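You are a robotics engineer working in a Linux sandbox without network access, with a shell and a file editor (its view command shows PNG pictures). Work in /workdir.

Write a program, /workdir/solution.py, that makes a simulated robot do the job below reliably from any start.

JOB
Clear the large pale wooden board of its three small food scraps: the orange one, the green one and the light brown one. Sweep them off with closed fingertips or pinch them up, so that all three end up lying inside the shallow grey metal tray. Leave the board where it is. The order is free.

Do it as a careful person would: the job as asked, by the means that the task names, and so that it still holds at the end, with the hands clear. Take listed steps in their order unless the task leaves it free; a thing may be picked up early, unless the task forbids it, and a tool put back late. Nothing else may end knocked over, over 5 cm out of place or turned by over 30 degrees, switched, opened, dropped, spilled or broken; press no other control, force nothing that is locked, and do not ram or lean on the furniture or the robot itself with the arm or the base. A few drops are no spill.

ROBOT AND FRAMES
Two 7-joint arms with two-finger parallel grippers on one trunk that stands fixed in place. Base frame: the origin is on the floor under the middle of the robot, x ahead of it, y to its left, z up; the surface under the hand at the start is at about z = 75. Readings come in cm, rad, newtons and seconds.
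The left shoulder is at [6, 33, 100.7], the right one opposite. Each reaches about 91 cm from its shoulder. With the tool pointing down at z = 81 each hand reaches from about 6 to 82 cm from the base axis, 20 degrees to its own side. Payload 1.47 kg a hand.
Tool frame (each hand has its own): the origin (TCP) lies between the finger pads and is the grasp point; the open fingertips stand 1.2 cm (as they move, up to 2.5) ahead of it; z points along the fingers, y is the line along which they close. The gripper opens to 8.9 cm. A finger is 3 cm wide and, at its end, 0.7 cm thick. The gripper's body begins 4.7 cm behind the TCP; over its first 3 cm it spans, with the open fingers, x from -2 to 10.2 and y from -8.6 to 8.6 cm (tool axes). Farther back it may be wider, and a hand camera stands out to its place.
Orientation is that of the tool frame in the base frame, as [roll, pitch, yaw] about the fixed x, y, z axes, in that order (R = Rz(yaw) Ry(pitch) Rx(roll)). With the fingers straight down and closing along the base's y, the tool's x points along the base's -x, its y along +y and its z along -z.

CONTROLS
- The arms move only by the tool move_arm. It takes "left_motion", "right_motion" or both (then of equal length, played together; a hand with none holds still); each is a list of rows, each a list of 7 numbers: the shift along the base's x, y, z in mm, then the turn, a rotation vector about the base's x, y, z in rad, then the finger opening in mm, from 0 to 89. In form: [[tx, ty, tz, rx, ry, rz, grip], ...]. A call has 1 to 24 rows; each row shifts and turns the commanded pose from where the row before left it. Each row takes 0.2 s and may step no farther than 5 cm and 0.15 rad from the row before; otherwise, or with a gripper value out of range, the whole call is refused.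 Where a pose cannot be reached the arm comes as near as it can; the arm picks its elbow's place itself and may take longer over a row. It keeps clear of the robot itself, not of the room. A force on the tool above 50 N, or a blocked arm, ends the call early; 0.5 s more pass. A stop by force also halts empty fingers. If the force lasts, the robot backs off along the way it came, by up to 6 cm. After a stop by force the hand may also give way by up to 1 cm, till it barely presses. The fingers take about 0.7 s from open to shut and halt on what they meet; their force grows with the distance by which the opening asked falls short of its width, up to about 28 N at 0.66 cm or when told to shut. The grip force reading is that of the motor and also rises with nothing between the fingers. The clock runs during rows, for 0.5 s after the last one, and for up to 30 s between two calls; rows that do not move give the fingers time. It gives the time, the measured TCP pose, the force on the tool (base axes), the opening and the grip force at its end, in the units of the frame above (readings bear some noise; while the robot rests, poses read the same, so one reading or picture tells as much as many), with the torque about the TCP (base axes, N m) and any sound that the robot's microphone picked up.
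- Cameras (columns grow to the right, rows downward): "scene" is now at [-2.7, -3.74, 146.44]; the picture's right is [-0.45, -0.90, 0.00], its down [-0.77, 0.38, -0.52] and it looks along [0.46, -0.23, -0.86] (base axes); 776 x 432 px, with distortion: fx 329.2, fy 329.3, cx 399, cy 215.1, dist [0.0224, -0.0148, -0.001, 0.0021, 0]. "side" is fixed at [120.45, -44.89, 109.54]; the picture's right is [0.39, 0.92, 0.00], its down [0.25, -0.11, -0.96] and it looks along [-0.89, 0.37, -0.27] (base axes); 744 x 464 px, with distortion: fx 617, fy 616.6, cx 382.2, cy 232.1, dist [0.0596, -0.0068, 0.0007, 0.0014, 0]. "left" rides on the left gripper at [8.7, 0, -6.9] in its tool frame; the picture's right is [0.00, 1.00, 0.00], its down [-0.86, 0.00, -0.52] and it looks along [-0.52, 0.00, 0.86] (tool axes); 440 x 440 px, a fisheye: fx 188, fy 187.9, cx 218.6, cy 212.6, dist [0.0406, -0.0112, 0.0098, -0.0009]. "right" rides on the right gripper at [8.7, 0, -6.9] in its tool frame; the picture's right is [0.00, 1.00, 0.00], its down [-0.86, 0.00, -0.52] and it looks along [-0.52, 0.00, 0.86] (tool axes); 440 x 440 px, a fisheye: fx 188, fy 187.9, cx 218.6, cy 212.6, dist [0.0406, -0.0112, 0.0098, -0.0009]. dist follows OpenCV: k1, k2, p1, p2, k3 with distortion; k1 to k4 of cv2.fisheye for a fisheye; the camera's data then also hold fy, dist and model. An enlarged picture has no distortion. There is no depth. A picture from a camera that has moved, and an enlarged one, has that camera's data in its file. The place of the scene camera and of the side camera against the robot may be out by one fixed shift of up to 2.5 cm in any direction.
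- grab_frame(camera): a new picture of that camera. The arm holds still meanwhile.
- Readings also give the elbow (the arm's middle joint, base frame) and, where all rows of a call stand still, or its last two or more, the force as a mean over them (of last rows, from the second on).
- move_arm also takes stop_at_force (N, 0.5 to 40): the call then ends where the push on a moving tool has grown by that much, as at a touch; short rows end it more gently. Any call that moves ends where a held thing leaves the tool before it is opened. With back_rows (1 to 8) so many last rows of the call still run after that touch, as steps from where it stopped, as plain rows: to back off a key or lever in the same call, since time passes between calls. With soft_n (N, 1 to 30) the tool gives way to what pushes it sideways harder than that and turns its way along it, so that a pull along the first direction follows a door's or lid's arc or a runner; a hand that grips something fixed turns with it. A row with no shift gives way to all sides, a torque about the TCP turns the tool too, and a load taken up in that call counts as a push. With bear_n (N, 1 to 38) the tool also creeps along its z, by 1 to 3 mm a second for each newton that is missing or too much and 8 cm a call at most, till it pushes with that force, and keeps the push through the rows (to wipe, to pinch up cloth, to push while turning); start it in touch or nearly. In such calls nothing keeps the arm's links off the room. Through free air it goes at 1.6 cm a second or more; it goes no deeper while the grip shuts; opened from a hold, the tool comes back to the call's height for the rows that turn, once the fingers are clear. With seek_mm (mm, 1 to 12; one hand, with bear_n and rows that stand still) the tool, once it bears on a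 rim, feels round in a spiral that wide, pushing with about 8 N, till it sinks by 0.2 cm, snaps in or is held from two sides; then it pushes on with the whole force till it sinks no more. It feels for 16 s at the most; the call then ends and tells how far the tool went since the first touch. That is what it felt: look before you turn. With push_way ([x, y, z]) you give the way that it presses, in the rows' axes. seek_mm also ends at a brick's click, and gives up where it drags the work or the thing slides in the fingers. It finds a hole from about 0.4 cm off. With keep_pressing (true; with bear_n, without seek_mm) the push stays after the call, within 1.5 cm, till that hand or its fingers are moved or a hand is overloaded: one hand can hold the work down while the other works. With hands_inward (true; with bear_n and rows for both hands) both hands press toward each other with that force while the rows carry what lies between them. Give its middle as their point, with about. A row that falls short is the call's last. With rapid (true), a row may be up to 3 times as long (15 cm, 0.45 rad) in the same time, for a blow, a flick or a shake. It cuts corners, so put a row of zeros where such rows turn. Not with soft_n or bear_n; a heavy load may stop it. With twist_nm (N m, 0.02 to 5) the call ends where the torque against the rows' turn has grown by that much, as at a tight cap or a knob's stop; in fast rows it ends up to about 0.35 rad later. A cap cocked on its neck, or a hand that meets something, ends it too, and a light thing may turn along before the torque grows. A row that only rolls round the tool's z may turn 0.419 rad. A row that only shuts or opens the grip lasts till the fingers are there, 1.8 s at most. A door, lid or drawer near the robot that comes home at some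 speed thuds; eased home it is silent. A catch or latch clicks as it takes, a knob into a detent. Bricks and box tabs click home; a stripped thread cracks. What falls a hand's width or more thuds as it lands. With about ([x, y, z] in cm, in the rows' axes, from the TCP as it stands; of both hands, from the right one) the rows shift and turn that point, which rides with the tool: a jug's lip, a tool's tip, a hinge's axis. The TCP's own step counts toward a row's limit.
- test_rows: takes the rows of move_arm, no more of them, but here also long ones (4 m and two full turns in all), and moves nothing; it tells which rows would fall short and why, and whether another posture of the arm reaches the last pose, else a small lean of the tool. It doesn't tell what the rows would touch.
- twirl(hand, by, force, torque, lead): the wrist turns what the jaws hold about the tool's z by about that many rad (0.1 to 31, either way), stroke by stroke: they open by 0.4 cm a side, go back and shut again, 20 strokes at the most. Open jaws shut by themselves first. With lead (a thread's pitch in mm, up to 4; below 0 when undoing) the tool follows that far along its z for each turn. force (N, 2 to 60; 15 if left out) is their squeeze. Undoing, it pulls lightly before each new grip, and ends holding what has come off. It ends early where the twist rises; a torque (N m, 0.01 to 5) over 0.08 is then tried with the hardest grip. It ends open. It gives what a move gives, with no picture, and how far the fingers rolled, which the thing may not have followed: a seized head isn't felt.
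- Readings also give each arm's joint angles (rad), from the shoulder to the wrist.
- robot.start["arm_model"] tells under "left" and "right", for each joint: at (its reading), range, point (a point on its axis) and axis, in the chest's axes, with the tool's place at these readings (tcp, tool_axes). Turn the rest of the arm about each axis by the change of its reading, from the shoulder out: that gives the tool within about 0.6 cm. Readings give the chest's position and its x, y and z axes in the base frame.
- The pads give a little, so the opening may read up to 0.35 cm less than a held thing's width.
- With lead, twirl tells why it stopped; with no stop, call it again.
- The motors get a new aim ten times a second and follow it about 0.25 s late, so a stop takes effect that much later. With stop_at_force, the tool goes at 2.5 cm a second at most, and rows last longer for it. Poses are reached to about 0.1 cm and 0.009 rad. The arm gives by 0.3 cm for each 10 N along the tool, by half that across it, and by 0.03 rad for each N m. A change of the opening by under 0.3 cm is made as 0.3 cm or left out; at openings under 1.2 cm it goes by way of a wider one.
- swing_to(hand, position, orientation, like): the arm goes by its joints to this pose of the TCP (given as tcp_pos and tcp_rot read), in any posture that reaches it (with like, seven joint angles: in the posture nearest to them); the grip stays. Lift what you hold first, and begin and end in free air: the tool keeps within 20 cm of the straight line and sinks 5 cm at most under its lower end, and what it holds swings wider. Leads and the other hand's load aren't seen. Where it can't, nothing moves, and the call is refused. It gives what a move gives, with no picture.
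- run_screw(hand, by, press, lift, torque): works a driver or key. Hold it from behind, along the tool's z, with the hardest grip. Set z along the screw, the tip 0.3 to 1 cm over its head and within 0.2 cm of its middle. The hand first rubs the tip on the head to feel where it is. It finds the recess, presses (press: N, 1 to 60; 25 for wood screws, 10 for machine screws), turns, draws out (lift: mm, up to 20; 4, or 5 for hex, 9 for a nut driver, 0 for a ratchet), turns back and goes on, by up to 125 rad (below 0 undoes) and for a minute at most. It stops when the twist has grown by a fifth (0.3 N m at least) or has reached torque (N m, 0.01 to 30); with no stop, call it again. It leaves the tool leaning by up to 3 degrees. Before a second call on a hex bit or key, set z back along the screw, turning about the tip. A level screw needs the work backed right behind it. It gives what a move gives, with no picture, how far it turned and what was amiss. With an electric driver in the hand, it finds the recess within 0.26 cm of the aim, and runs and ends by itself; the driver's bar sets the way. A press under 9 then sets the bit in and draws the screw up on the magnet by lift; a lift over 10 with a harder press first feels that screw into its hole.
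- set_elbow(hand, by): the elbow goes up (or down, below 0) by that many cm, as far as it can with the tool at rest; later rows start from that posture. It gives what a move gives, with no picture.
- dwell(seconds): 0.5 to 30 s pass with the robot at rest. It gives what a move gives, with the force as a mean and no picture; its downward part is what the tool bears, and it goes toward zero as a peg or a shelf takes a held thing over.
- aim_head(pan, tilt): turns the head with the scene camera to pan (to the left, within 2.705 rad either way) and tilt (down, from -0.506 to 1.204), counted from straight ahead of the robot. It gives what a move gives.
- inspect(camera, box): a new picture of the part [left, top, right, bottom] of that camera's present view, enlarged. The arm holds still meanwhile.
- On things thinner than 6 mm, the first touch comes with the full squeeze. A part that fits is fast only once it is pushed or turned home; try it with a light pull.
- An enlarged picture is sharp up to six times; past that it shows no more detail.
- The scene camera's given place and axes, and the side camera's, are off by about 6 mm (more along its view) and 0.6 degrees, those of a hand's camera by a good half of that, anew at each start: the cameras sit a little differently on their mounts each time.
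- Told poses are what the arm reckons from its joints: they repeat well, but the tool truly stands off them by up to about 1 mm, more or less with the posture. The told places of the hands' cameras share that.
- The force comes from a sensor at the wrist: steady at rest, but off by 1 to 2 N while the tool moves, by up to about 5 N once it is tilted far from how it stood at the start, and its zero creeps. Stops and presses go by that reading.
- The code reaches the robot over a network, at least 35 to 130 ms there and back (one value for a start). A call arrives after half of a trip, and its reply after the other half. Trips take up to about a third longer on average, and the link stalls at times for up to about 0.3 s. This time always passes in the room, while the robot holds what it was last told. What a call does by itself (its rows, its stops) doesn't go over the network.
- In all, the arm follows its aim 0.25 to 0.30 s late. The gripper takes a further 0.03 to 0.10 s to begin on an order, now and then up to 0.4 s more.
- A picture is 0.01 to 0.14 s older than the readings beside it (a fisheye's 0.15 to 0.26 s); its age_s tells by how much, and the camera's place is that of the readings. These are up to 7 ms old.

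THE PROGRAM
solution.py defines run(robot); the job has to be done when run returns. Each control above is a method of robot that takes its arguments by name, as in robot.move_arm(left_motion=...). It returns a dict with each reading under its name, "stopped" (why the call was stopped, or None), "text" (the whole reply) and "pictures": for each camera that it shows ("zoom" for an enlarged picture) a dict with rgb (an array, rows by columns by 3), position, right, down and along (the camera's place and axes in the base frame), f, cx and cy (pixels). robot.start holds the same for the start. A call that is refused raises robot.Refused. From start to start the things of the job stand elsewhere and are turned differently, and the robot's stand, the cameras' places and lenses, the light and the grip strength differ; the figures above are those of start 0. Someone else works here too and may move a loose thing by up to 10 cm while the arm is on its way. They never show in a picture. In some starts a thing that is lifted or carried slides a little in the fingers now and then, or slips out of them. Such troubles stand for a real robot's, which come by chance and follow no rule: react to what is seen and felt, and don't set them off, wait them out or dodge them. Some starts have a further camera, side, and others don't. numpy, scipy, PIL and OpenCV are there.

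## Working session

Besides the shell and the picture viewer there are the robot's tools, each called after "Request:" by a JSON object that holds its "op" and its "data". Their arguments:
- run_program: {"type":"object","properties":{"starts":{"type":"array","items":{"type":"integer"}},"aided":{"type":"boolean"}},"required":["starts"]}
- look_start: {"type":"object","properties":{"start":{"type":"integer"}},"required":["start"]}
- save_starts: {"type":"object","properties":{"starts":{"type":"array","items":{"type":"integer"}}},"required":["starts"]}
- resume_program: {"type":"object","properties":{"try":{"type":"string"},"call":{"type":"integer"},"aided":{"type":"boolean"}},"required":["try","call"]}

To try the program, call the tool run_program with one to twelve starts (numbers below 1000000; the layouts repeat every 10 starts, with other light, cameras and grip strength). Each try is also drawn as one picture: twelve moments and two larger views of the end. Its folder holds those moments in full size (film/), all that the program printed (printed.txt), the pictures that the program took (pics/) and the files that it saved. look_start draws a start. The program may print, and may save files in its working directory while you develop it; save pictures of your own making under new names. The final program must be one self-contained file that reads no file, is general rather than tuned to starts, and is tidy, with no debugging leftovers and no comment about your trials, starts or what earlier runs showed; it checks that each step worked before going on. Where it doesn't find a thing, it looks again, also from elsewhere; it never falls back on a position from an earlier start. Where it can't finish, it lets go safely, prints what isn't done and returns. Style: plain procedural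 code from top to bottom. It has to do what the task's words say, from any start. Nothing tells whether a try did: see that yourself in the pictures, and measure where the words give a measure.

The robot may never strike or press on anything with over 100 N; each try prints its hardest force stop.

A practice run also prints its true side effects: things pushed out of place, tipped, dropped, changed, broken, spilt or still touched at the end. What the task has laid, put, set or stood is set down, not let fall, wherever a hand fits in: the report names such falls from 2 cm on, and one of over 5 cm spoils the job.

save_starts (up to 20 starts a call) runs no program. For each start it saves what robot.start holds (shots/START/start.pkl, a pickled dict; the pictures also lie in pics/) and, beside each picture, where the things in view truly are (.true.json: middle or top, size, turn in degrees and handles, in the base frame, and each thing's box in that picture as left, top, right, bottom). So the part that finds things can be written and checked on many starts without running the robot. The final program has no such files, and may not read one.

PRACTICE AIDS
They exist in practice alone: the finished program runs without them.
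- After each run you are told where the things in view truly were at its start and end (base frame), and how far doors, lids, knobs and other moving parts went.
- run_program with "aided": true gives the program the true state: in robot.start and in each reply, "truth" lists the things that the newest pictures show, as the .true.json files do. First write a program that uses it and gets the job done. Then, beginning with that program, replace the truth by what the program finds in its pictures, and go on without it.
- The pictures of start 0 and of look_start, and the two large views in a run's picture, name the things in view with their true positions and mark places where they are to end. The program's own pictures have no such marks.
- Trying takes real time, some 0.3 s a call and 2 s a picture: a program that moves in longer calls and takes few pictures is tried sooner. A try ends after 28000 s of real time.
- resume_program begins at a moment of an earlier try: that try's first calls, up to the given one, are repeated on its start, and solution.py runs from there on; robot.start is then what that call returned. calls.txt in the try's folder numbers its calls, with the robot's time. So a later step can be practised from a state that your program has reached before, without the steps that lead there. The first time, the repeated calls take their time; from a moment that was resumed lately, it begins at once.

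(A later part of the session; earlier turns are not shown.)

View /workdir/runs/031_start305/film.png

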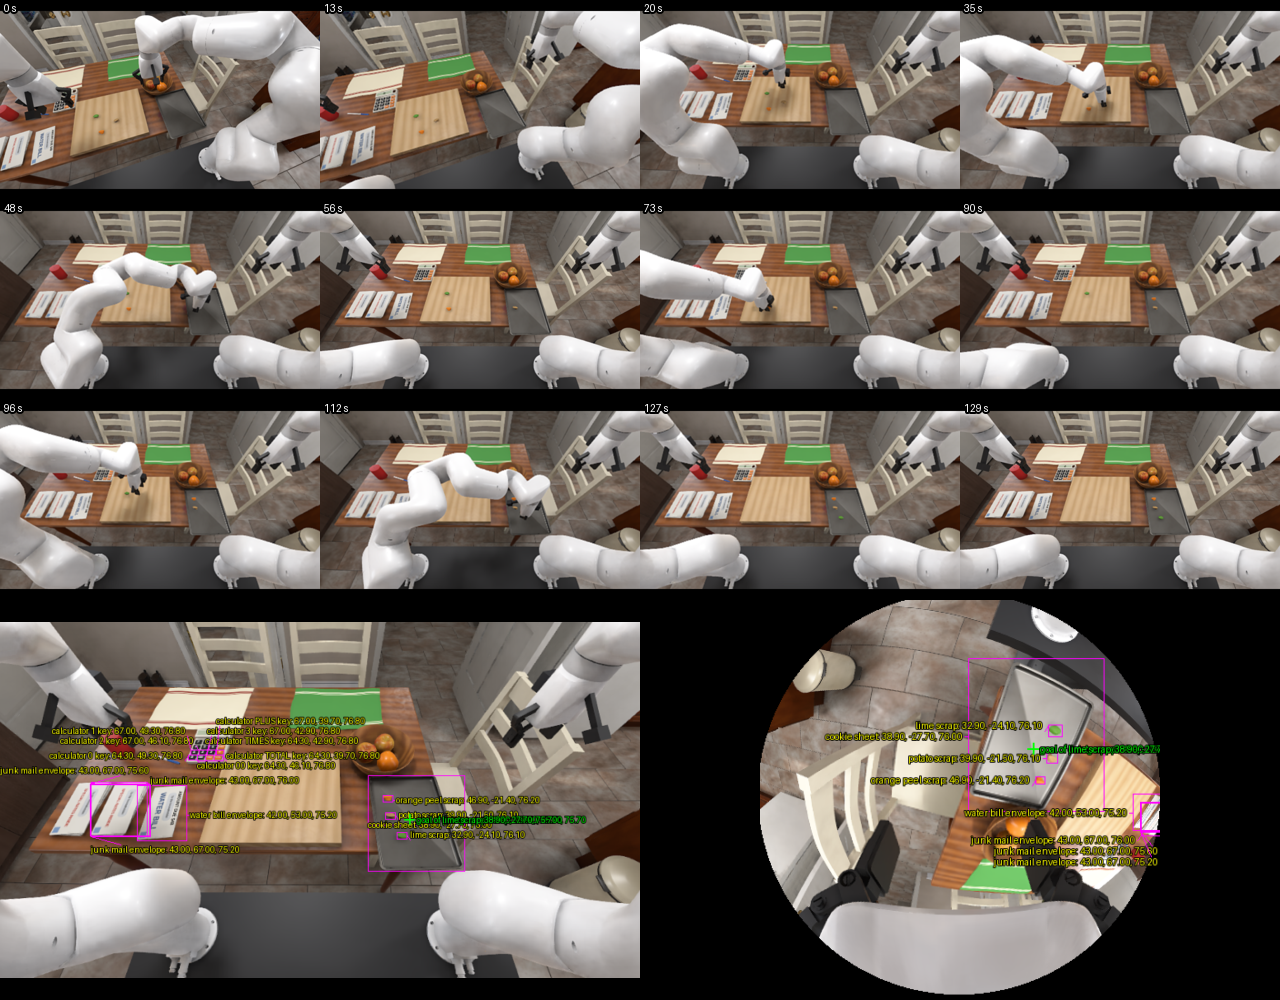

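Request:
{"op": "run_program", "data": {"starts": [281,283,285,288], "aided": true}}

```text
start 281: the program ran to its end; ended at 204 s after 118 calls; force stops 0; side effects: none; picture: runs/032_start281/film.png
truly, at the start (base frame, cm): orange peel scrap middle [47.5, 20.5, 78.8], turned 90.0 degrees; cookie sheet middle [45.4, -27.8, 76.0], turned 178.0 degrees; potato scrap middle [52.7, 11.6, 78.7], turned 91.0 degrees; lime scrap middle [59.4, 23.4, 78.7], turned 90.0 degrees; orange middle [70.3, -22.5, 78.8]; spare shelf board middle [57.5, 15.5, 76.5], turned -180.0 degrees; apple middle [75.0, -15.3, 78.8], turned 90.0 degrees; fruit bowl middle [75.0, -20.0, 78.6], turned 90.0 degrees; apple middle [79.1, -22.3, 78.8], turned -170.0 degrees
truly, at the end (base frame, cm): orange peel scrap middle [38.9, -18.5, 76.2], turned 82.0 degrees; cookie sheet middle [45.4, -27.8, 76.0], turned 178.0 degrees; potato scrap middle [46.8, -21.6, 76.1], turned 75.0 degrees; lime scrap middle [50.9, -16.5, 76.1], turned -109.0 degrees; water bill envelope middle [52.0, 53.0, 75.2], turned 96.0 degrees; junk mail envelope middle [53.0, 67.0, 76.0], turned 94.0 degrees; junk mail envelope middle [53.0, 67.0, 75.6], turned 91.0 degrees; junk mail envelope middle [53.0, 67.0, 75.2], turned 88.0 degrees; calculator 00 key middle [74.3, 46.1, 76.8], slid to -0.0 (shut 0.0, open 0.2); calculator TIMES key middle [74.3, 42.9, 76.8], slid to -0.0 (shut 0.0, open 0.2)
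truly, parts that move: calculator 00 key slides from 0 (shut) to 2 (open) mm: -0 at the start, -0 to -0 on the way, -0 at the end; calculator TIMES key slides from 0 (shut) to 2 (open) mm: -0 at the start, -0 to -0 on the way, -0 at the end; calculator 0 key slides from 0 (shut) to 2 (open) mm: -0 at the start, -0 to -0 on the way, -0 at the end; calculator TOTAL key slides from 0 (shut) to 2 (open) mm: -0 at the start, -0 to -0 on the way, -0 at the end; calculator PLUS key slides from 0 (shut) to 2 (open) mm: -0 at the start, -0 to -0 on the way, -0 at the end; calculator MINUS key slides from 0 (shut) to 2 (open) mm: -0 at the start, -0 to -0 on the way, -0 at the end; calculator CLEAR key slides from 0 (shut) to 2 (open) mm: -0 at the start, -0 to -0 on the way, -0 at the end; calculator 3 key slides from 0 (shut) to 2 (open) mm: -0 at the start, -0 to -0 on the way, -0 at the end
 round 1 ora/bo/47,19 gre/bo/59,22 lig/bo/53,10
  scraps off by [1.5 3.6]
The light brown scrap was set down on the tray.
 round 2 ora/bo/48,19 gre/bo/59,22 lig/tr/47,-22
  tray off by [-9.4  3.3]
The orange scrap was set down on the tray.
 round 3 gre/bo/59,22 ora/tr/39,-19 lig/tr/47,-22
  finger on it
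The fingers did not come down beside the green scrap.
 round 4 gre/bo/59,22 ora/tr/39,-19 lig/tr/47,-22
  pinch at its end
The green scrap is not in the fingers.
 round 5 gre/bo/60,23 ora/tr/39,-19 lig/tr/47,-22
The green scrap was set down on the board.
 round 6 gre/bo/46,-0 ora/tr/39,-19 lig/tr/47,-22
The green scrap was set down on the tray.
 round 7 ora/tr/39,-19 gre/tr/51,-17 lig/tr/47,-22
Done: the three scraps lie in the tray and the board is clear.

start 283: the program ran to its end; ended at 416 s after 237 calls; force stops 0; side effects: none; picture: runs/032_start283/film.png
truly, at the start (base frame, cm): orange peel scrap middle [42.5, 25.5, 78.8], turned 90.0 degrees; cookie sheet middle [43.3, -23.9, 76.0], turned 9.0 degrees; potato scrap middle [47.7, 16.6, 78.7], turned 91.0 degrees; lime scrap middle [54.4, 28.4, 78.7], turned 90.0 degrees; spare shelf board middle [52.5, 20.5, 76.5], turned -180.0 degrees; orange middle [65.3, -17.5, 78.8]; apple middle [70.0, -10.3, 78.8], turned 90.0 degrees; fruit bowl middle [70.0, -15.0, 78.6], turned 90.0 degrees; apple middle [74.1, -17.3, 78.8], turned -170.0 degrees
truly, at the end (base frame, cm): orange peel scrap middle [42.5, 25.5, 78.8], turned 90.0 degrees; cookie sheet middle [43.3, -23.9, 76.0], turned 9.0 degrees; potato scrap middle [47.6, 16.5, 78.7], turned 94.0 degrees; lime scrap middle [54.5, 28.4, 78.7], turned 90.0 degrees; water bill envelope middle [47.0, 58.0, 75.2], turned 96.0 degrees; calculator TOTAL key middle [69.3, 44.7, 76.8], slid to -0.0 (shut 0.0, open 0.2); calculator TIMES key middle [69.3, 47.9, 76.8], slid to -0.0 (shut 0.0, open 0.2); junk mail envelope middle [48.0, 72.0, 76.0], turned 94.0 degrees; calculator 00 key middle [69.3, 51.1, 76.8], slid to -0.0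 (shut 0.0, open 0.2); spare shelf board middle [52.5, 20.5, 76.5], turned -180.0 degrees; junk mail envelope middle [48.0, 72.0, 75.6], turned 91.0 degrees; junk mail envelope middle [48.0, 72.0, 75.2], turned 88.0 degrees; calculator 0 key middle [69.3, 54.3, 76.8], slid to -0.0 (shut 0.0, open 0.2); calculator PLUS key middle [72.0, 44.7, 76.8], slid to -0.0 (shut 0.0, open 0.2); calculator 3 key middle [72.0, 47.9, 76.8], slid to -0.0 (shut 0.0, open 0.2); calculator 2 key middle [72.0, 51.1, 76.8], slid to -0.0 (shut 0.0, open 0.2)
truly, parts that move: calculator TOTAL key slides from 0 (shut) to 2 (open) mm: -0 at the start, -0 to -0 on the way, -0 at the end; calculator TIMES key slides from 0 (shut) to 2 (open) mm: -0 at the start, -0 to -0 on the way, -0 at the end; calculator 00 key slides from 0 (shut) to 2 (open) mm: -0 at the start, -0 to -0 on the way, -0 at the end; calculator 0 key slides from 0 (shut) to 2 (open) mm: -0 at the start, -0 to -0 on the way, -0 at the end; calculator PLUS key slides from 0 (shut) to 2 (open) mm: -0 at the start, -0 to -0 on the way, -0 at the end; calculator 3 key slides from 0 (shut) to 2 (open) mm: -0 at the start, -0 to -0 on the way, -0 at the end; calculator 2 key slides from 0 (shut) to 2 (open) mm: -0 at the start, -0 to -0 on the way, -0 at the end; calculator MINUS key slides from 0 (shut) to 2 (open) mm: -0 at the start, -0 to -0 on the way, -0 at the end
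 round 1 ora/bo/43,24 gre/bo/54,27 lig/bo/48,16
  scraps off by [ 5.4 -3.8]
 round 2 ora/bo/42,22 gre/bo/53,25 lig/bo/46,14
  tray off by [9.6 3. ]
No clear floor under the light brown scrap; it goes back.
 round 3 ora/bo/42,22 gre/bo/53,25 lig/bo/46,14
  finger on it
The light brown scrap is not in the fingers.
 round 4 ora/bo/42,22 gre/bo/53,25 lig/bo/46,14
  pinch at its end
The fingers did not come down beside the orange scrap.
 round 5 ora/bo/42,22 gre/bo/53,25 lig/bo/46,14
The fingers did not come down beside the orange scrap.
 round 6 ora/bo/42,22 gre/bo/53,25 lig/bo/46,14
The fingers did not come down beside the green scrap.
 round 7 ora/bo/42,22 gre/bo/53,25 lig/bo/46,14
The fingers did not come down beside the green scrap.
 round 8 ora/bo/42,22 gre/bo/53,25 lig/bo/46,14
The fingers did not come down beside the light brown scrap.
 round 9 ora/bo/42,22 gre/bo/53,25 lig/bo/46,14
The fingers did not come down beside the light brown scrap.
 round 10 ora/bo/42,22 gre/bo/53,25 lig/bo/46,14
The fingers did not come down beside the orange scrap.
 round 11 ora/bo/42,22 gre/bo/53,25 lig/bo/46,14
The fingers did not come down beside the orange scrap.
 round 12 ora/bo/41,22 gre/bo/53,25 lig/bo/46,14
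The fingers did not come down beside the green scrap.
 round 13 ora/bo/42,22 gre/bo/53,25 lig/bo/46,14
The fingers did not come down beside the green scrap.
 round 14 ora/bo/42,22 gre/bo/53,25 lig/bo/46,14
The fingers did not come down beside the light brown scrap.
 round 15 ora/bo/42,22 gre/bo/53,25 lig/bo/46,14
The fingers did not come down beside the light brown scrap.
 round 16 ora/bo/42,22 gre/bo/53,25 lig/bo/46,14
The fingers did not come down beside the orange scrap.
 round 17 ora/bo/42,23 gre/bo/53,25 lig/bo/46,14
The fingers did not come down beside the orange scrap.
 round 18 ora/bo/42,22 gre/bo/53,25 lig/bo/46,14
The fingers did not come down beside the green scrap.
 round 19 ora/bo/42,22 gre/bo/53,25 lig/bo/46,14
Not done: in the tray are no scraps and outside it ['orange on the board', 'green on the board', 'light brown on the board']

start 285: the program ran to its end; ended at 268 s after 149 calls; force stops 0; side effects: none; picture: runs/032_start285/film.png
truly, at the start (base frame, cm): orange peel scrap middle [37.5, 20.5, 78.8], turned 90.0 degrees; cookie sheet middle [38.9, -27.7, 76.0], turned -88.0 degrees; potato scrap middle [42.7, 11.6, 78.7], turned 91.0 degrees; lime scrap middle [49.4, 23.4, 78.7], turned 90.0 degrees; spare shelf board middle [47.5, 15.5, 76.5], turned -180.0 degrees; orange middle [60.3, -22.5, 78.8]; apple middle [65.0, -15.3, 78.8], turned 90.0 degrees; fruit bowl middle [65.0, -20.0, 78.6], turned 90.0 degrees; apple middle [69.1, -22.3, 78.8], turned -170.0 degrees; calculator TOTAL key middle [64.3, 39.7, 76.8], slid to -0.0 (shut 0.0, open 0.2); calculator TIMES key middle [64.3, 42.9, 76.8], slid to -0.0 (shut 0.0, open 0.2); calculator PLUS key middle [67.0, 39.7, 76.8], slid to -0.0 (shut 0.0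, open 0.2); water bill envelope middle [42.0, 53.0, 75.2], turned 96.0 degrees; calculator 3 key middle [67.0, 42.9, 76.8], slid to -0.0 (shut 0.0, open 0.2); calculator 00 key middle [64.3, 46.1, 76.8], slid to -0.0 (shut 0.0, open 0.2); calculator MINUS key middle [69.7, 39.7, 76.8], slid to -0.0 (shut 0.0, open 0.2)
truly, at the end (base frame, cm): orange peel scrap middle [40.7, -21.3, 76.2], turned 98.0 degrees; cookie sheet middle [38.9, -27.7, 76.0], turned -88.0 degrees; potato scrap middle [37.6, -26.9, 76.1], turned -109.0 degrees; lime scrap middle [34.3, -21.3, 76.1], turned 87.0 degrees; water bill envelope middle [42.0, 53.0, 75.2], turned 96.0 degrees; junk mail envelope middle [43.0, 67.0, 76.0], turned 94.0 degrees; calculator 00 key middle [64.3, 46.1, 76.8], slid to -0.0 (shut 0.0, open 0.2); calculator TIMES key middle [64.3, 42.9, 76.8], slid to -0.0 (shut 0.0, open 0.2); calculator 0 key middle [64.3, 49.3, 76.8], slid to -0.0 (shut 0.0, open 0.2); junk mail envelope middle [43.0, 67.0, 75.6], turned 91.0 degrees; calculator TOTAL key middle [64.3, 39.7, 76.8], slid to -0.0 (shut 0.0, open 0.2); junk mail envelope middle [43.0, 67.0, 75.2], turned 88.0 degrees; calculator 2 key middle [67.0, 46.1, 76.8], slid to -0.0 (shut 0.0, open 0.2); calculator 3 key middle [67.0, 42.9, 76.8], slid to -0.0 (shut 0.0, open 0.2); calculator 1 key middle [67.0, 49.3, 76.8], slid to -0.0 (shut 0.0, open 0.2); calculator PLUS key middle [67.0, 39.7, 76.8], slid to -0.0 (shut 0.0, open 0.2)
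truly, parts that move: calculator TOTAL key slides from 0 (shut) to 2 (open) mm: -0 at the start, -0 to -0 on the way, -0 at the end; calculator TIMES key slides from 0 (shut) to 2 (open) mm: -0 at the start, -0 to -0 on the way, -0 at the end; calculator PLUS key slides from 0 (shut) to 2 (open) mm: -0 at the start, -0 to -0 on the way, -0 at the end; calculator 3 key slides from 0 (shut) to 2 (open) mm: -0 at the start, -0 to -0 on the way, -0 at the end; calculator 00 key slides from 0 (shut) to 2 (open) mm: -0 at the start, -0 to -0 on the way, -0 at the end; calculator MINUS key slides from 0 (shut) to 2 (open) mm: -0 at the start, -0 to -0 on the way, -0 at the end; calculator 2 key slides from 0 (shut) to 2 (open) mm: -0 at the start, -0 to -0 on the way, -0 at the end; calculator 6 key slides from 0 (shut) to 2 (open) mm: -0 at the start, -0 to -0 on the way, -0 at the end
 round 1 ora/bo/38,20 gre/bo/49,23 lig/bo/43,11
  scraps off by [ 5.8 -3.6]
The light brown scrap is not where it was seen.
 round 2 ora/bo/38,20 gre/bo/50,22 lig/bo/43,11
  tray off by [ 0. 10.]
No clear floor under the light brown scrap; it goes back.
 round 3 ora/bo/38,20 gre/bo/50,22 lig/bo/43,11
  finger on it
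The fingers did not come down beside the light brown scrap.
 round 4 ora/bo/38,20 gre/bo/50,22 lig/bo/43,11
  pinch at its end
The orange scrap is not in the fingers.
 round 5 ora/bo/38,20 gre/bo/50,22 lig/bo/43,11
The orange scrap was set down on the tray.
 round 6 gre/bo/50,22 lig/bo/43,11 ora/tr/41,-22
The green scrap was set down on the board.
 round 7 gre/bo/40,0 lig/bo/42,11 ora/tr/41,-22
The green scrap was set down on the tray.
 round 8 lig/bo/42,11 ora/tr/41,-22 gre/tr/34,-22
The light brown scrap was set down on the tray.
 round 9 ora/tr/41,-22 gre/tr/35,-22 lig/tr/38,-27
Done: the three scraps lie in the tray and the board is clear.

start 288: the program ran to its end; ended at 253 s after 133 calls; force stops 0; side effects: none; picture: runs/032_start288/film.png
truly, at the start (base frame, cm): orange peel scrap middle [37.5, 15.5, 78.8], turned 90.0 degrees; cookie sheet middle [35.7, -32.5, 76.0], turned -177.0 degrees; potato scrap middle [42.7, 6.6, 78.7], turned 91.0 degrees; lime scrap middle [49.4, 18.4, 78.7], turned 90.0 degrees; spare shelf board middle [47.5, 10.5, 76.5], turned -180.0 degrees; calculator TOTAL key middle [64.3, 34.7, 76.8], slid to -0.0 (shut 0.0, open 0.2); calculator TIMES key middle [64.3, 37.9, 76.8], slid to -0.0 (shut 0.0, open 0.2); apple middle [65.0, -20.3, 78.8], turned 90.0 degrees; orange middle [60.3, -27.5, 78.8]; water bill envelope middle [42.0, 48.0, 75.2], turned 96.0 degrees; calculator PLUS key middle [67.0, 34.7, 76.8], slid to -0.0 (shut 0.0, open 0.2); calculator 00 key middle [64.3, 41.1, 76.8], slid to -0.0 (shut 0.0, open 0.2); calculator 3 key middle [67.0, 37.9, 76.8], slid to -0.0 (shut 0.0, open 0.2); calculator MINUS key middle [69.7, 34.7, 76.8], slid to -0.0 (shut 0.0, open 0.2); fruit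 bowl middle [65.0, -25.0, 78.6], turned 90.0 degrees; calculator 2 key middle [67.0, 41.1, 76.8], slid to -0.0 (shut 0.0, open 0.2)
truly, at the end (base frame, cm): orange peel scrap middle [37.9, -25.8, 76.2], turned 93.0 degrees; cookie sheet middle [35.7, -32.5, 76.0], turned -177.0 degrees; potato scrap middle [32.5, -28.1, 76.1], turned -114.0 degrees; lime scrap middle [33.4, -21.6, 76.1], turned 80.0 degrees; water bill envelope middle [42.0, 48.0, 75.2], turned 96.0 degrees; junk mail envelope middle [43.0, 62.0, 76.0], turned 94.0 degrees; junk mail envelope middle [43.0, 62.0, 75.6], turned 91.0 degrees; junk mail envelope middle [43.0, 62.0, 75.2], turned 88.0 degrees; calculator 0 key middle [64.3, 44.3, 76.8], slid to -0.0 (shut 0.0, open 0.2); calculator 00 key middle [64.3, 41.1, 76.8], slid to -0.0 (shut 0.0, open 0.2); orange middle [60.3, -27.5, 78.8]; calculator TIMES key middle [64.3, 37.9, 76.8], slid to -0.0 (shut 0.0, open 0.2); calculator TOTAL key middle [64.3, 34.7, 76.8], slid to -0.0 (shut 0.0, open 0.2); calculator 1 key middle [67.0, 44.3, 76.8], slid to -0.0 (shut 0.0, open 0.2); calculator 2 key middle [67.0, 41.1, 76.8], slid to -0.0 (shut 0.0, open 0.2); calculator 3 key middle [67.0, 37.9, 76.8], slid to -0.0 (shut 0.0, open 0.2)
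truly, parts that move: calculator TOTAL key slides from 0 (shut) to 2 (open) mm: -0 at the start, -0 to -0 on the way, -0 at the end; calculator TIMES key slides from 0 (shut) to 2 (open) mm: -0 at the start, -0 to -0 on the way, -0 at the end; calculator PLUS key slides from 0 (shut) to 2 (open) mm: -0 at the start, -0 to -0 on the way, -0 at the end; calculator 00 key slides from 0 (shut) to 2 (open) mm: -0 at the start, -0 to -0 on the way, -0 at the end; calculator 3 key slides from 0 (shut) to 2 (open) mm: -0 at the start, -0 to -0 on the way, -0 at the end; calculator MINUS key slides from 0 (shut) to 2 (open) mm: -0 at the start, -0 to -0 on the way, -0 at the end; calculator 2 key slides from 0 (shut) to 2 (open) mm: -0 at the start, -0 to -0 on the way, -0 at the end; calculator 0 key slides from 0 (shut) to 2 (open) mm: -0 at the start, -0 to -0 on the way, -0 at the end
 round 1 ora/bo/39,14 gre/bo/51,17 lig/bo/44,5
  scraps off by [-3.7 -1.4]
The light brown scrap is not where it was seen.
 round 2 ora/bo/39,14 gre/bo/51,17 lig/bo/44,5
  tray off by [ 0. 10.]
No clear floor under the light brown scrap; it goes back.
 round 3 ora/bo/39,14 gre/bo/51,17 lig/bo/44,6
  finger on it
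The fingers did not come down beside the light brown scrap.
 round 4 ora/bo/39,14 gre/bo/51,17 lig/bo/44,6
  pinch at its end
No clear floor under the orange scrap; it goes back.
 round 5 ora/bo/39,14 gre/bo/51,17 lig/bo/44,6
The orange scrap was set down on the tray.
 round 6 gre/bo/50,17 lig/bo/44,6 ora/tr/38,-26
The green scrap was set down on the tray.
 round 7 lig/bo/44,5 ora/tr/39,-26 gre/tr/34,-22
The light brown scrap was set down on the tray.
 round 8 ora/tr/39,-27 gre/tr/35,-22 lig/tr/34,-29
Done: the three scraps lie in the tray and the board is clear.
```

```bash
cd /workdir; cat dev/mk.sh; cat dev/tail_fake.py; wc dev/master.py; sed -n 1,400p dev/master.py
```

```text
#!/bin/sh
# usage: dev/mk.sh [tail]
cd /workdir
if [ -n "$1" ]; then cat dev/master.py dev/tail_$1.py > solution.py; else cp dev/master.py solution.py; fi
python3 -c "import ast;ast.parse(open('/workdir/solution.py').read())" && echo built $1


real_survey, real_plan, real_spot = survey, plan_pinch, free_spot
STEP = [0]
rng = np.random.default_rng()
def survey(robot, now, table_z, history):
    scene = real_survey(robot, now, table_z, history)
    STEP[0] += 1
    if scene is None: return None
    print(' round', STEP[0], ' '.join('%s/%s/%.0f,%.0f' % (s['colour'][:3], s['on'][:2], *s['xy']) for s in scene['scraps']))
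    if STEP[0] == 1:
        d = rng.uniform(3, 8) * direction(rng.uniform(0, 6.3)); print('  scraps off by', d.round(1))
        for s in scene['scraps']: s['xy'] = s['xy'] + d
    if STEP[0] == 2:
        d = 10 * direction(rng.choice([0.3, 1.57, 2.8])); print('  tray off by', d.round(1))
        scene['tray'] = dict(scene['tray'], xy=scene['tray']['xy'] + d)
    return scene
def plan_pinch(hand, scrap, scene):
    xy, yaw, opening = real_plan(hand, scrap, scene)
    if STEP[0] == 3: xy = xy + 2.6 * direction(yaw + np.pi / 2); print('  finger on it')
    if STEP[0] == 4: xy = xy + 2.6 * direction(yaw); print('  pinch at its end')
    return xy, yaw, opening
def free_spot(rect, hands, *a):
    if STEP[0] > 4 and hands == ['left'] and rect['size'][0] < 30: return None
    return real_spot(rect, hands, *a)
  781  4921 37684 dev/master.py
"""Clear the three food scraps from the wooden board into the metal tray.

The work goes in rounds: park the hands, survey the table, pinch up one scrap,
carry it low over the table and set it down by touch. A scrap that was moved or
has slipped is simply found again by the next survey.

Lengths are in cm and angles in rad, in the base frame.
"""
import cv2
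import numpy as np
from scipy import ndimage
from scipy.spatial.transform import Rotation

COLOURS = ("orange", "green", "light brown")
TABLE_Z = 75.0              # first guess, replaced by a touch on the board
BOARD_SIZE, BOARD_TOP = (36.0, 42.0), 3.0
TRAY_SIZE, TRAY_RIM, TRAY_FLOOR = (23.5, 33.6), 2.0, 0.4
SCRAP_MIDDLE = 0.8          # height of a scrap's middle over what it lies on

SIDE = {"left": 1, "right": -1}
SHOULDER = {"left": np.array([6.0, 33.0]), "right": np.array([6.0, -33.0])}
REACH = 70.5                # level distance from the shoulder, tool pointing down
CAMERA_OUT, CAMERA_UP = 8.7, 6.9
TWIST_RANGE = (0.65, 5.65)  # wrist turns that keep clear of the joint's ends
PARK = np.array([42.0, 46.0, 108.0])
CARRY_CLEARANCE = 1.3       # fingertips over the board while carrying
ROUNDS, TRIES_PER_PLACE = 18, 6


# ---------------------------------------------------------------- geometry

def direction(angle):
    return np.array([np.cos(angle), np.sin(angle)])


def distance(a, b):
    return np.linalg.norm(np.asarray(a)[..., :2] - np.asarray(b)[..., :2], axis=-1)


def ramp(value, zero, one):
    return np.clip((value - zero) / (one - zero), 0, 1)


def rect_axes(rect):
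    return np.array([direction(rect["yaw"]), direction(rect["yaw"] + np.pi / 2)])


def corners(rect):
    signs = np.array([[1, 1], [1, -1], [-1, -1], [-1, 1]])
    return rect["xy"] + (signs * rect["size"] / 2) @ rect_axes(rect)


def depth_inside(rect, xy):
    """How far points lie inside a rectangle; below zero they are outside."""
    local = (np.asarray(xy) - rect["xy"]) @ rect_axes(rect).T
    return (rect["size"] / 2 - np.abs(local)).min(-1)


def outward_at(rect, xy):
    """The outward direction of the rectangle's side that is nearest to a place."""
    local = rect_axes(rect) @ (xy - rect["xy"])
    side = np.argmin(rect["size"] / 2 - np.abs(local))
    return rect_axes(rect)[side] * (1 if local[side] > 0 else -1)


def count_near(places, xy, radius):
    return sum(int(distance(place, xy) < radius) for place in places)


def free_spot(rect, hands, near, scraps, inset, spacing):
    """A spot in a rectangle that the hands reach, close to near and well clear of the scraps."""
    a, b = [np.arange(-half + inset, half - inset + 0.01, 0.5) for half in rect["size"] / 2]
    spots = rect["xy"] + np.stack(np.meshgrid(a, b), -1).reshape(-1, 2) @ rect_axes(rect)
    room = np.min([np.full(len(spots), spacing + 2)] + [distance(spots, s["xy"]) for s in scraps], 0)
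    usable = np.all([room > spacing] + [distance(spots, SHOULDER[hand]) < REACH for hand in hands], 0)
    return spots[usable][(distance(spots, near) - 3 * room)[usable].argmin()] if usable.any() else None


# ---------------------------------------------------------------- pictures

def project(picture, points):
    """Pixel (column, row) of base-frame points."""
    rays = np.asarray(points, float) - picture["position"]
    x, y, z = rays @ picture["right"], rays @ picture["down"], rays @ picture["along"]
    k = picture.get("dist")
    if picture.get("model") == "fisheye":
        radius = np.hypot(x, y) + 1e-9
        angle = np.arctan2(radius, z)
        scale = angle * np.polyval([k[3], k[2], k[1], k[0], 1], angle ** 2) / radius
        a, b = x * scale, y * scale
    else:
        a, b = x / np.maximum(z, 1e-3), y / np.maximum(z, 1e-3)
        if k is not None:
            r2 = np.minimum(a * a + b * b, 3.0)
            scale = np.polyval([k[4], k[1], k[0], 1], r2)
            a, b = (a * scale + 2 * k[2] * a * b + k[3] * (r2 + 2 * a * a),
                    b * scale + 2 * k[3] * a * b + k[2] * (r2 + 2 * b * b))
    return np.stack([picture["f"] * a + picture["cx"],
                     picture.get("fy", picture["f"]) * b + picture["cy"]], -1)


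def top_view(picture, centre, half, z, cell):
    """Map a picture onto a level square, with rows along x and columns along y.

    Gives the tone (log brightness, redness, yellowness), the place of the first
    cell, which cells are in view, and the size of a pixel on the square.
    """
    n = int(round(half / cell))
    steps = cell * np.arange(-n, n + 1)
    grid = np.stack(np.meshgrid(centre[0] + steps, centre[1] + steps, [z], indexing="ij"), -1)[:, :, 0]
    uv = project(picture, grid).astype(np.float32)
    rgb = picture["rgb"].astype(np.float32)
    rows, columns = rgb.shape[:2]
    seen = ((uv > 1) & (uv < [columns - 2, rows - 2])).all(-1)
    if picture.get("model") == "fisheye":
        seen &= distance(uv, [picture["cx"], picture["cy"]]) < 0.48 * columns
    stride = float(np.clip(distance(uv[n, n + 1], uv[n, n]), 0.05, 20))
    if stride > 1.2:
        rgb = cv2.GaussianBlur(rgb, (0, 0), 0.45 * stride)
    flat = cv2.remap(rgb, uv[..., 0], uv[..., 1], cv2.INTER_LINEAR, borderMode=cv2.BORDER_REPLICATE)
    red, green, blue = np.log(flat + 12).transpose(2, 0, 1)
    tone = np.stack([(red + green + blue) / 3, red - green, (red + green) / 2 - blue], -1)
    return tone, grid[0, 0, :2], seen, cell / stride


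def sharp_edges(tone, width, weights):
    """Gradients along x and y of edges about width cells wide; soft shadows drop out."""
    band = cv2.GaussianBlur(tone, (0, 0), width) - cv2.GaussianBlur(tone, (0, 0), 4 * width)
    band *= np.float32(weights) * np.float32(width / 8)
    return np.stack([cv2.Sobel(band, cv2.CV_32F, 0, 1), cv2.Sobel(band, cv2.CV_32F, 1, 0)])


def edge_across(edges, angle):
    cos, sin = np.float32(direction(angle))
    return np.linalg.norm(edges[0] * cos + edges[1] * sin, axis=-1)


def like_metal(tone, roughness):
    grey = ramp(np.abs(tone[..., 1]), 0.28, 0.18) * ramp(np.abs(tone[..., 2]), 0.38, 0.26)
    return grey * ramp(roughness, 0.035, 0.015)


def like_pale_wood(tone, roughness):
    pale = ramp(tone[..., 0], 4.3, 4.8) * ramp(tone[..., 1], 0.45, 0.32) * ramp(tone[..., 2], 0.05, 0.16)
    return pale * ramp(roughness, 0.09, 0.05)


def find_rectangle(picture, centre, half, z, size, material):
    """The best level rectangle in reach with this size, four edges and the right filling, or None."""
    cell = 0.4
    tone, origin, seen, _ = top_view(picture, centre, half, z, cell)
    edges = sharp_edges(tone, 1.0, [1, 1.5, 1.5])
    filling = material(tone, np.linalg.norm(edges, axis=(0, 3))) * seen
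    places = origin + cell * np.indices(seen.shape).transpose(1, 2, 0)
    in_reach = np.minimum(*[distance(places, shoulder) for shoulder in SHOULDER.values()]) < REACH + 5
    a, b = np.round(np.array(size) / 2 / cell).astype(int)
    middle = (len(seen) // 2, len(seen) // 2)
    best, best_score = None, 0.5
    for degrees in range(0, 180, 2):
        yaw = np.radians(degrees)
        turn = cv2.getRotationMatrix2D(middle, -degrees, 1)
        one, two = edge_across(edges, yaw), edge_across(edges, yaw + np.pi / 2)
        one, two = ramp(one - 1.5 * two, 0.0035, 0.035) * seen, ramp(two - 1.5 * one, 0.0035, 0.035) * seen
        one, two, inner, allowed = [cv2.warpAffine(layer.astype(np.float32), turn, seen.shape)
                                    for layer in (one, two, filling, in_reach)]
        one = cv2.blur(cv2.dilate(one, np.ones((3, 1))), (2 * b - 7, 1))
        two = cv2.blur(cv2.dilate(two, np.ones((1, 3))), (1, 2 * a - 7))
        sides = [np.roll(one, a, 0), np.roll(one, -a, 0), np.roll(two, b, 1), np.roll(two, -b, 1)]
        filled = ramp(cv2.blur(inner, (2 * b - 13, 2 * a - 13)), 0.3, 0.75)
        score = cv2.GaussianBlur(np.maximum(sides, 0.02).prod(0) ** 0.35 * filled * allowed, (0, 0), 1)
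        row, column = np.unravel_index(score.argmax(), score.shape)
        if score[row, column] > best_score:
            best_score = score[row, column]
            at = (cv2.invertAffineTransform(turn) @ [column, row, 1])[::-1]
            best = {"xy": origin + cell * at, "yaw": yaw, "size": np.array(size)}
    return best


def enclosure(edges, cell):
    """For each cell, how well edges surround it on all sides at a scrap's radius."""
    reach = int(2.2 / cell)
    sides = []
    for angle in np.arange(8) * np.pi / 8:
        strength = edge_across(edges, angle)
        for way in (direction(angle)[::-1] / cell, -direction(angle)[::-1] / cell):
            ray = np.zeros((2 * reach + 1, 2 * reach + 1), np.uint8)
            cv2.line(ray, np.round(reach + 0.8 * way).astype(int), np.round(reach + 2.1 * way).astype(int), 1)
            sides.append(cv2.dilate(strength, ray, borderType=cv2.BORDER_REPLICATE))
    return cv2.GaussianBlur(np.sort(sides, 0)[1:6].mean(0), (0, 0), 0.2 / cell)


def trace_outline(edges, at, cell, typical):
    """The smooth closed line round a cell that follows the edges best, and their strength on it."""
    count = 48
    rays = direction(np.arange(count) * 2 * np.pi / count).T
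    radii = np.arange(0.55, 2.5, 0.05)
    spots = (at + rays[:, None] * radii[:, None] / cell).astype(np.float32)
    along_x, along_y = [cv2.remap(layer, spots[..., 1], spots[..., 0], cv2.INTER_LINEAR) for layer in edges]
    strength = np.linalg.norm(along_x * rays[:, :1, None] + along_y * rays[:, 1:, None], axis=-1)
    gain = np.sqrt(np.minimum(strength / typical, 2.0)) * radii ** 0.35
    bend = 12 * np.log(radii[:, None] / radii) ** 2
    total, links = np.zeros(len(radii)), []
    for row in np.tile(gain, (3, 1)):
        options = total - bend
        links.append(options.argmax(1))
        total = options.max(1) + row
    path = [total.argmax()]
    for link in links[:0:-1]:
        path.append(link[path[-1]])
    chosen = np.arange(count), path[::-1][count:2 * count]
    return spots[chosen], strength[chosen]


def closed_all_round(strength):
    """Whether an outline has no two weak ends facing each other, as a piece of a stripe has."""
    ends = ndimage.uniform_filter1d(strength + np.roll(strength, len(strength) // 2), 3, mode="wrap") / 2
    return ends.min() > max(0.027, 0.3 * np.median(strength))


def scrap_colour(inside, around):
    """The kind of scrap that has these tones inside and round it, or None."""
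    brightness, redness, yellowness = np.median(inside, 0)
    contrast = np.percentile(distance(around[:, 1:], (redness, yellowness)), 25)
    mottling = np.percentile(distance(inside[:, 1:], (redness, yellowness)), 75)
    if yellowness < 0.27:
        return None
    if redness < -0.06 and contrast > 0.3:
        return "green"
    if redness + yellowness > 1.08 and contrast > 0.35:
        return "orange"
    if brightness > 4.25 and redness < 0.4 and contrast > 0.07 and mottling < max(0.15, 0.6 * contrast):
        return "light brown"
    return None


def find_scraps(picture, centre, half, z):
    """Small coloured lumps with a closed outline on a level square, the clearest first."""
    cell = 0.05 if half < 8 else 0.1
    tone, origin, seen, pixel = top_view(picture, centre, half, z, cell)
    edges = sharp_edges(tone, max(0.08, 0.7 * pixel) / cell, [0.7, 2, 2.5])
    score = enclosure(edges, cell)
    peaks = (score == ndimage.maximum_filter(score, int(1.6 / cell))) & (score > 0.025)
    peaks &= ndimage.minimum_filter(seen, int(2.4 / cell), mode="constant")
    scraps = []
    for peak in sorted(map(tuple, np.argwhere(peaks)), key=lambda p: -score[p])[:300]:
        at = np.array(peak)
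        for _ in range(2):
            outline, strength = trace_outline(edges, at, cell, score[peak])
            moments = cv2.moments(outline)
            at = np.array([moments["m10"], moments["m01"]]) / moments["m00"]
        spokes = outline - at
        inside, around = [tone[tuple(np.clip(np.round(at + part), 0, len(tone) - 1).astype(int).T)] for part in (
            np.vstack([0.3 * spokes, 0.5 * spokes, 0.7 * spokes]),
            spokes * (1 + 0.6 / cell / np.linalg.norm(spokes, axis=1, keepdims=True)))]
        widths = np.ptp(cell * outline @ direction(np.arange(36) * np.pi / 36), axis=0)
        scrap = {"xy": origin + cell * at, "z": z, "outline": cell * spokes,
                 "colour": scrap_colour(inside, around), "eye": np.asarray(picture["position"])}
        if (scrap["colour"] and 1.2 < widths.min() < 3.2 and 2.1 < widths.max() < 4.4 and closed_all_round(strength)
                and all(distance(scrap["xy"], other["xy"]) > 1.4 for other in scraps)):
            scraps.append(scrap)
    return scraps


def fit_near_edge(picture, board, z, xy):
    """The board, shifted so that its side next to a place lies where the picture's brightness drops."""
    outward = outward_at(board, xy)
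    tone, origin, seen, _ = top_view(picture, xy, 5.0, z, 0.1)
    beyond = (origin + 0.1 * np.argwhere(seen)) @ outward - (corners(board) @ outward).max()
    bands = np.arange(-20, 21)
    profile = ndimage.median(tone[seen][:, 0], np.round(beyond / 0.1).astype(int) + 100, bands + 100)
    drop = [np.min(profile[k - 5:k]) - np.min(profile[k:k + 3]) for k in range(5, len(bands) - 3)]
    return dict(board, xy=board["xy"] + outward * 0.1 * bands[5 + np.argmax(drop)])


def seen_at_height(scrap, z):
    """Where a scrap lies if its middle is at this height on the same line of sight."""
    eye = scrap["eye"]
    return eye[:2] + (scrap["xy"] - eye[:2]) * (eye[2] - z) / (eye[2] - scrap["z"])


def settle(scrap, scene):
    """Add what the scrap lies on, that surface's height, and its place at that height."""
    table = scene["table_z"]
    if depth_inside(scene["board"], seen_at_height(scrap, table + BOARD_TOP + SCRAP_MIDDLE)) > -0.3:
        on, surface = "board", table + BOARD_TOP
    elif depth_inside(scene["tray"], seen_at_height(scrap, table + TRAY_FLOOR + SCRAP_MIDDLE)) > 0.9:
        on, surface = "tray", table + TRAY_FLOOR
    else:
        on, surface = "table", table
    z = surface + SCRAP_MIDDLE
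    outline = scrap["outline"] * (scrap["eye"][2] - z) / (scrap["eye"][2] - scrap["z"])
    return dict(scrap, on=on, surface=surface, xy=seen_at_height(scrap, z), z=z, outline=outline)


def plainly_seen(scrap, scene):
    """Whether a scrap lies where no edge or other thing can be mistaken for one."""
    return scrap["on"] == "tray" or depth_inside(scene["board"], scrap["xy"]) > 2.5


def may_have_strayed_to(xy, scene, history):
    """Whether a place is by the board or under a carrying route, and was not twice found vacant."""
    on_the_way = depth_inside(scene["board"], xy) > -1.5 or count_near(history["route"], xy, 6.5) > 0
    return on_the_way and count_near(history["vacant"], xy, 2.5) < 2


def add_scraps(scene, sightings, history):
    """Enter new sightings; by an edge or on the table only a colour that is missing elsewhere counts."""
    known = scene["scraps"]
    for scrap in sorted((settle(s, scene) for s in sightings), key=lambda s: not plainly_seen(s, scene)):
        if any(distance(scrap["xy"], other["xy"]) < (3.0 if other["colour"] == scrap["colour"] else 1.4)
               for other in known):
            continue
        counted = [other["colour"] for other in known if plainly_seen(other, scene)]
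        missing = len(counted) < len(COLOURS) and scrap["colour"] not in counted
        if plainly_seen(scrap, scene) or (missing and may_have_strayed_to(scrap["xy"], scene, history)):
            known.append(scrap)


# ---------------------------------------------------------------- moving

def bearing(hand, xy):
    return np.arctan2(xy[1] - SHOULDER[hand][1], xy[0] - SHOULDER[hand][0])


def twist_for(hand, xy, yaw):
    """The wrist's turn, from 0 to a full circle, that gives the downward tool this yaw."""
    return (SIDE[hand] * (yaw - bearing(hand, xy))) % (2 * np.pi)


def yaw_for(hand, xy, twist):
    return bearing(hand, xy) + SIDE[hand] * twist


def handy_yaw(hand, xy, yaw):
    """This yaw or the opposite one, whichever is nearer to the parked wrist's turn."""
    return yaw_for(hand, xy, TWIST_RANGE[1] - (TWIST_RANGE[1] - twist_for(hand, xy, yaw)) % np.pi)


def pointing_down(yaw):
    """At yaw 0 the fingers close along y and the camera is on the robot's side, facing forward."""
    return Rotation.from_euler("xyz", [np.pi, 0, np.pi + yaw])


def tip_length(opening):
    """How far the fingertips stand ahead of the TCP; they travel on an arc."""
    return np.interp(opening, [0, 1.5, 2.4, 3.5, 4.5, 5.5, 7.0, 8.9], [2.43, 2.54, 2.55, 2.49, 2.38, 2.24, 1.9, 1.24])


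def tool_pose(now, hand):
    return np.array(now[hand + "_tcp_pos"], float), now[hand + "_tcp_rot"][2] - np.pi


def play(robot, now, hand, rows, **options):
    """Run rows of [shift in cm, turn, opening in cm]; False if they were stopped."""
    rows = np.array(rows, float) * [10, 10, 10, 1, 1, 1, 10]
    for part in np.array_split(rows, -(-len(rows) // 24)):
        now.update(robot.move_arm(**{hand + "_motion": part.tolist()}, **options))
        if now["stopped"]:
            return False
    return True


def move(robot, now, hand, goal, yaw, opening, step=4.5):
    """Go straight to a downward pose, easing in and out; False if it was not reached."""
    here, yaw_here = tool_pose(now, hand)
    turn = (yaw_for(hand, goal, twist_for(hand, goal, yaw))
            - yaw_for(hand, here, twist_for(hand, here, yaw_here)))
    turned = Rotation.from_euler("z", turn) * Rotation.from_euler("xyz", now[hand + "_tcp_rot"])
    lean = (pointing_down(yaw) * turned.inv()).as_rotvec()
    shift = np.asarray(goal) - here
    count = max(1, np.linalg.norm(shift) / step, (abs(turn) + np.linalg.norm(lean)) / 0.14)
    shares = np.array([0.5] + [1.0] * (int(np.ceil(count)) - 1) + [0.5, 0.0])
    rows = [[*(shift * share), *((lean + [0, 0, turn]) * share), opening] for share in shares / shares.sum()]
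    return play(robot, now, hand, rows) and np.linalg.norm(tool_pose(now, hand)[0] - goal) < 0.6


def rise(robot, now, hand, z, opening, step=2.5):
    here, yaw = tool_pose(now, hand)
    return here[2] >= z or move(robot, now, hand, [*here[:2], z], yaw, opening, step)


def touch_down(robot, now, hand, opening, surface, below=1.2):
    """Sink gently to a surface; gives the fingertips' height at the touch, or None.

    A stop well above the surface counts only if it happens twice at one height.
    """
    previous = None
    for _ in range(4):
        tips = tool_pose(now, hand)[0][2] - tip_length(now[hand + "_opening"])
        quick = max(0, int((tips - surface - 1.4) / 0.45))
        slow = max(1, int(np.ceil((tips - 0.45 * quick - surface + below) / 0.18)))
        rows = [[0, 0, -drop, 0, 0, 0, opening] for drop in [0.45] * quick + [0.18] * slow]
        if play(robot, now, hand, rows, stop_at_force=2.5):
            return None
        tips = tool_pose(now, hand)[0][2] - tip_length(now[hand + "_opening"])
        if abs(tips - surface) < 0.45 or (previous is not None and previous - tips < 0.2):
            break
        previous = tips
        play(robot, now, hand, [[0, 0, 0.3, 0, 0, 0, opening]])
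    return tips
```

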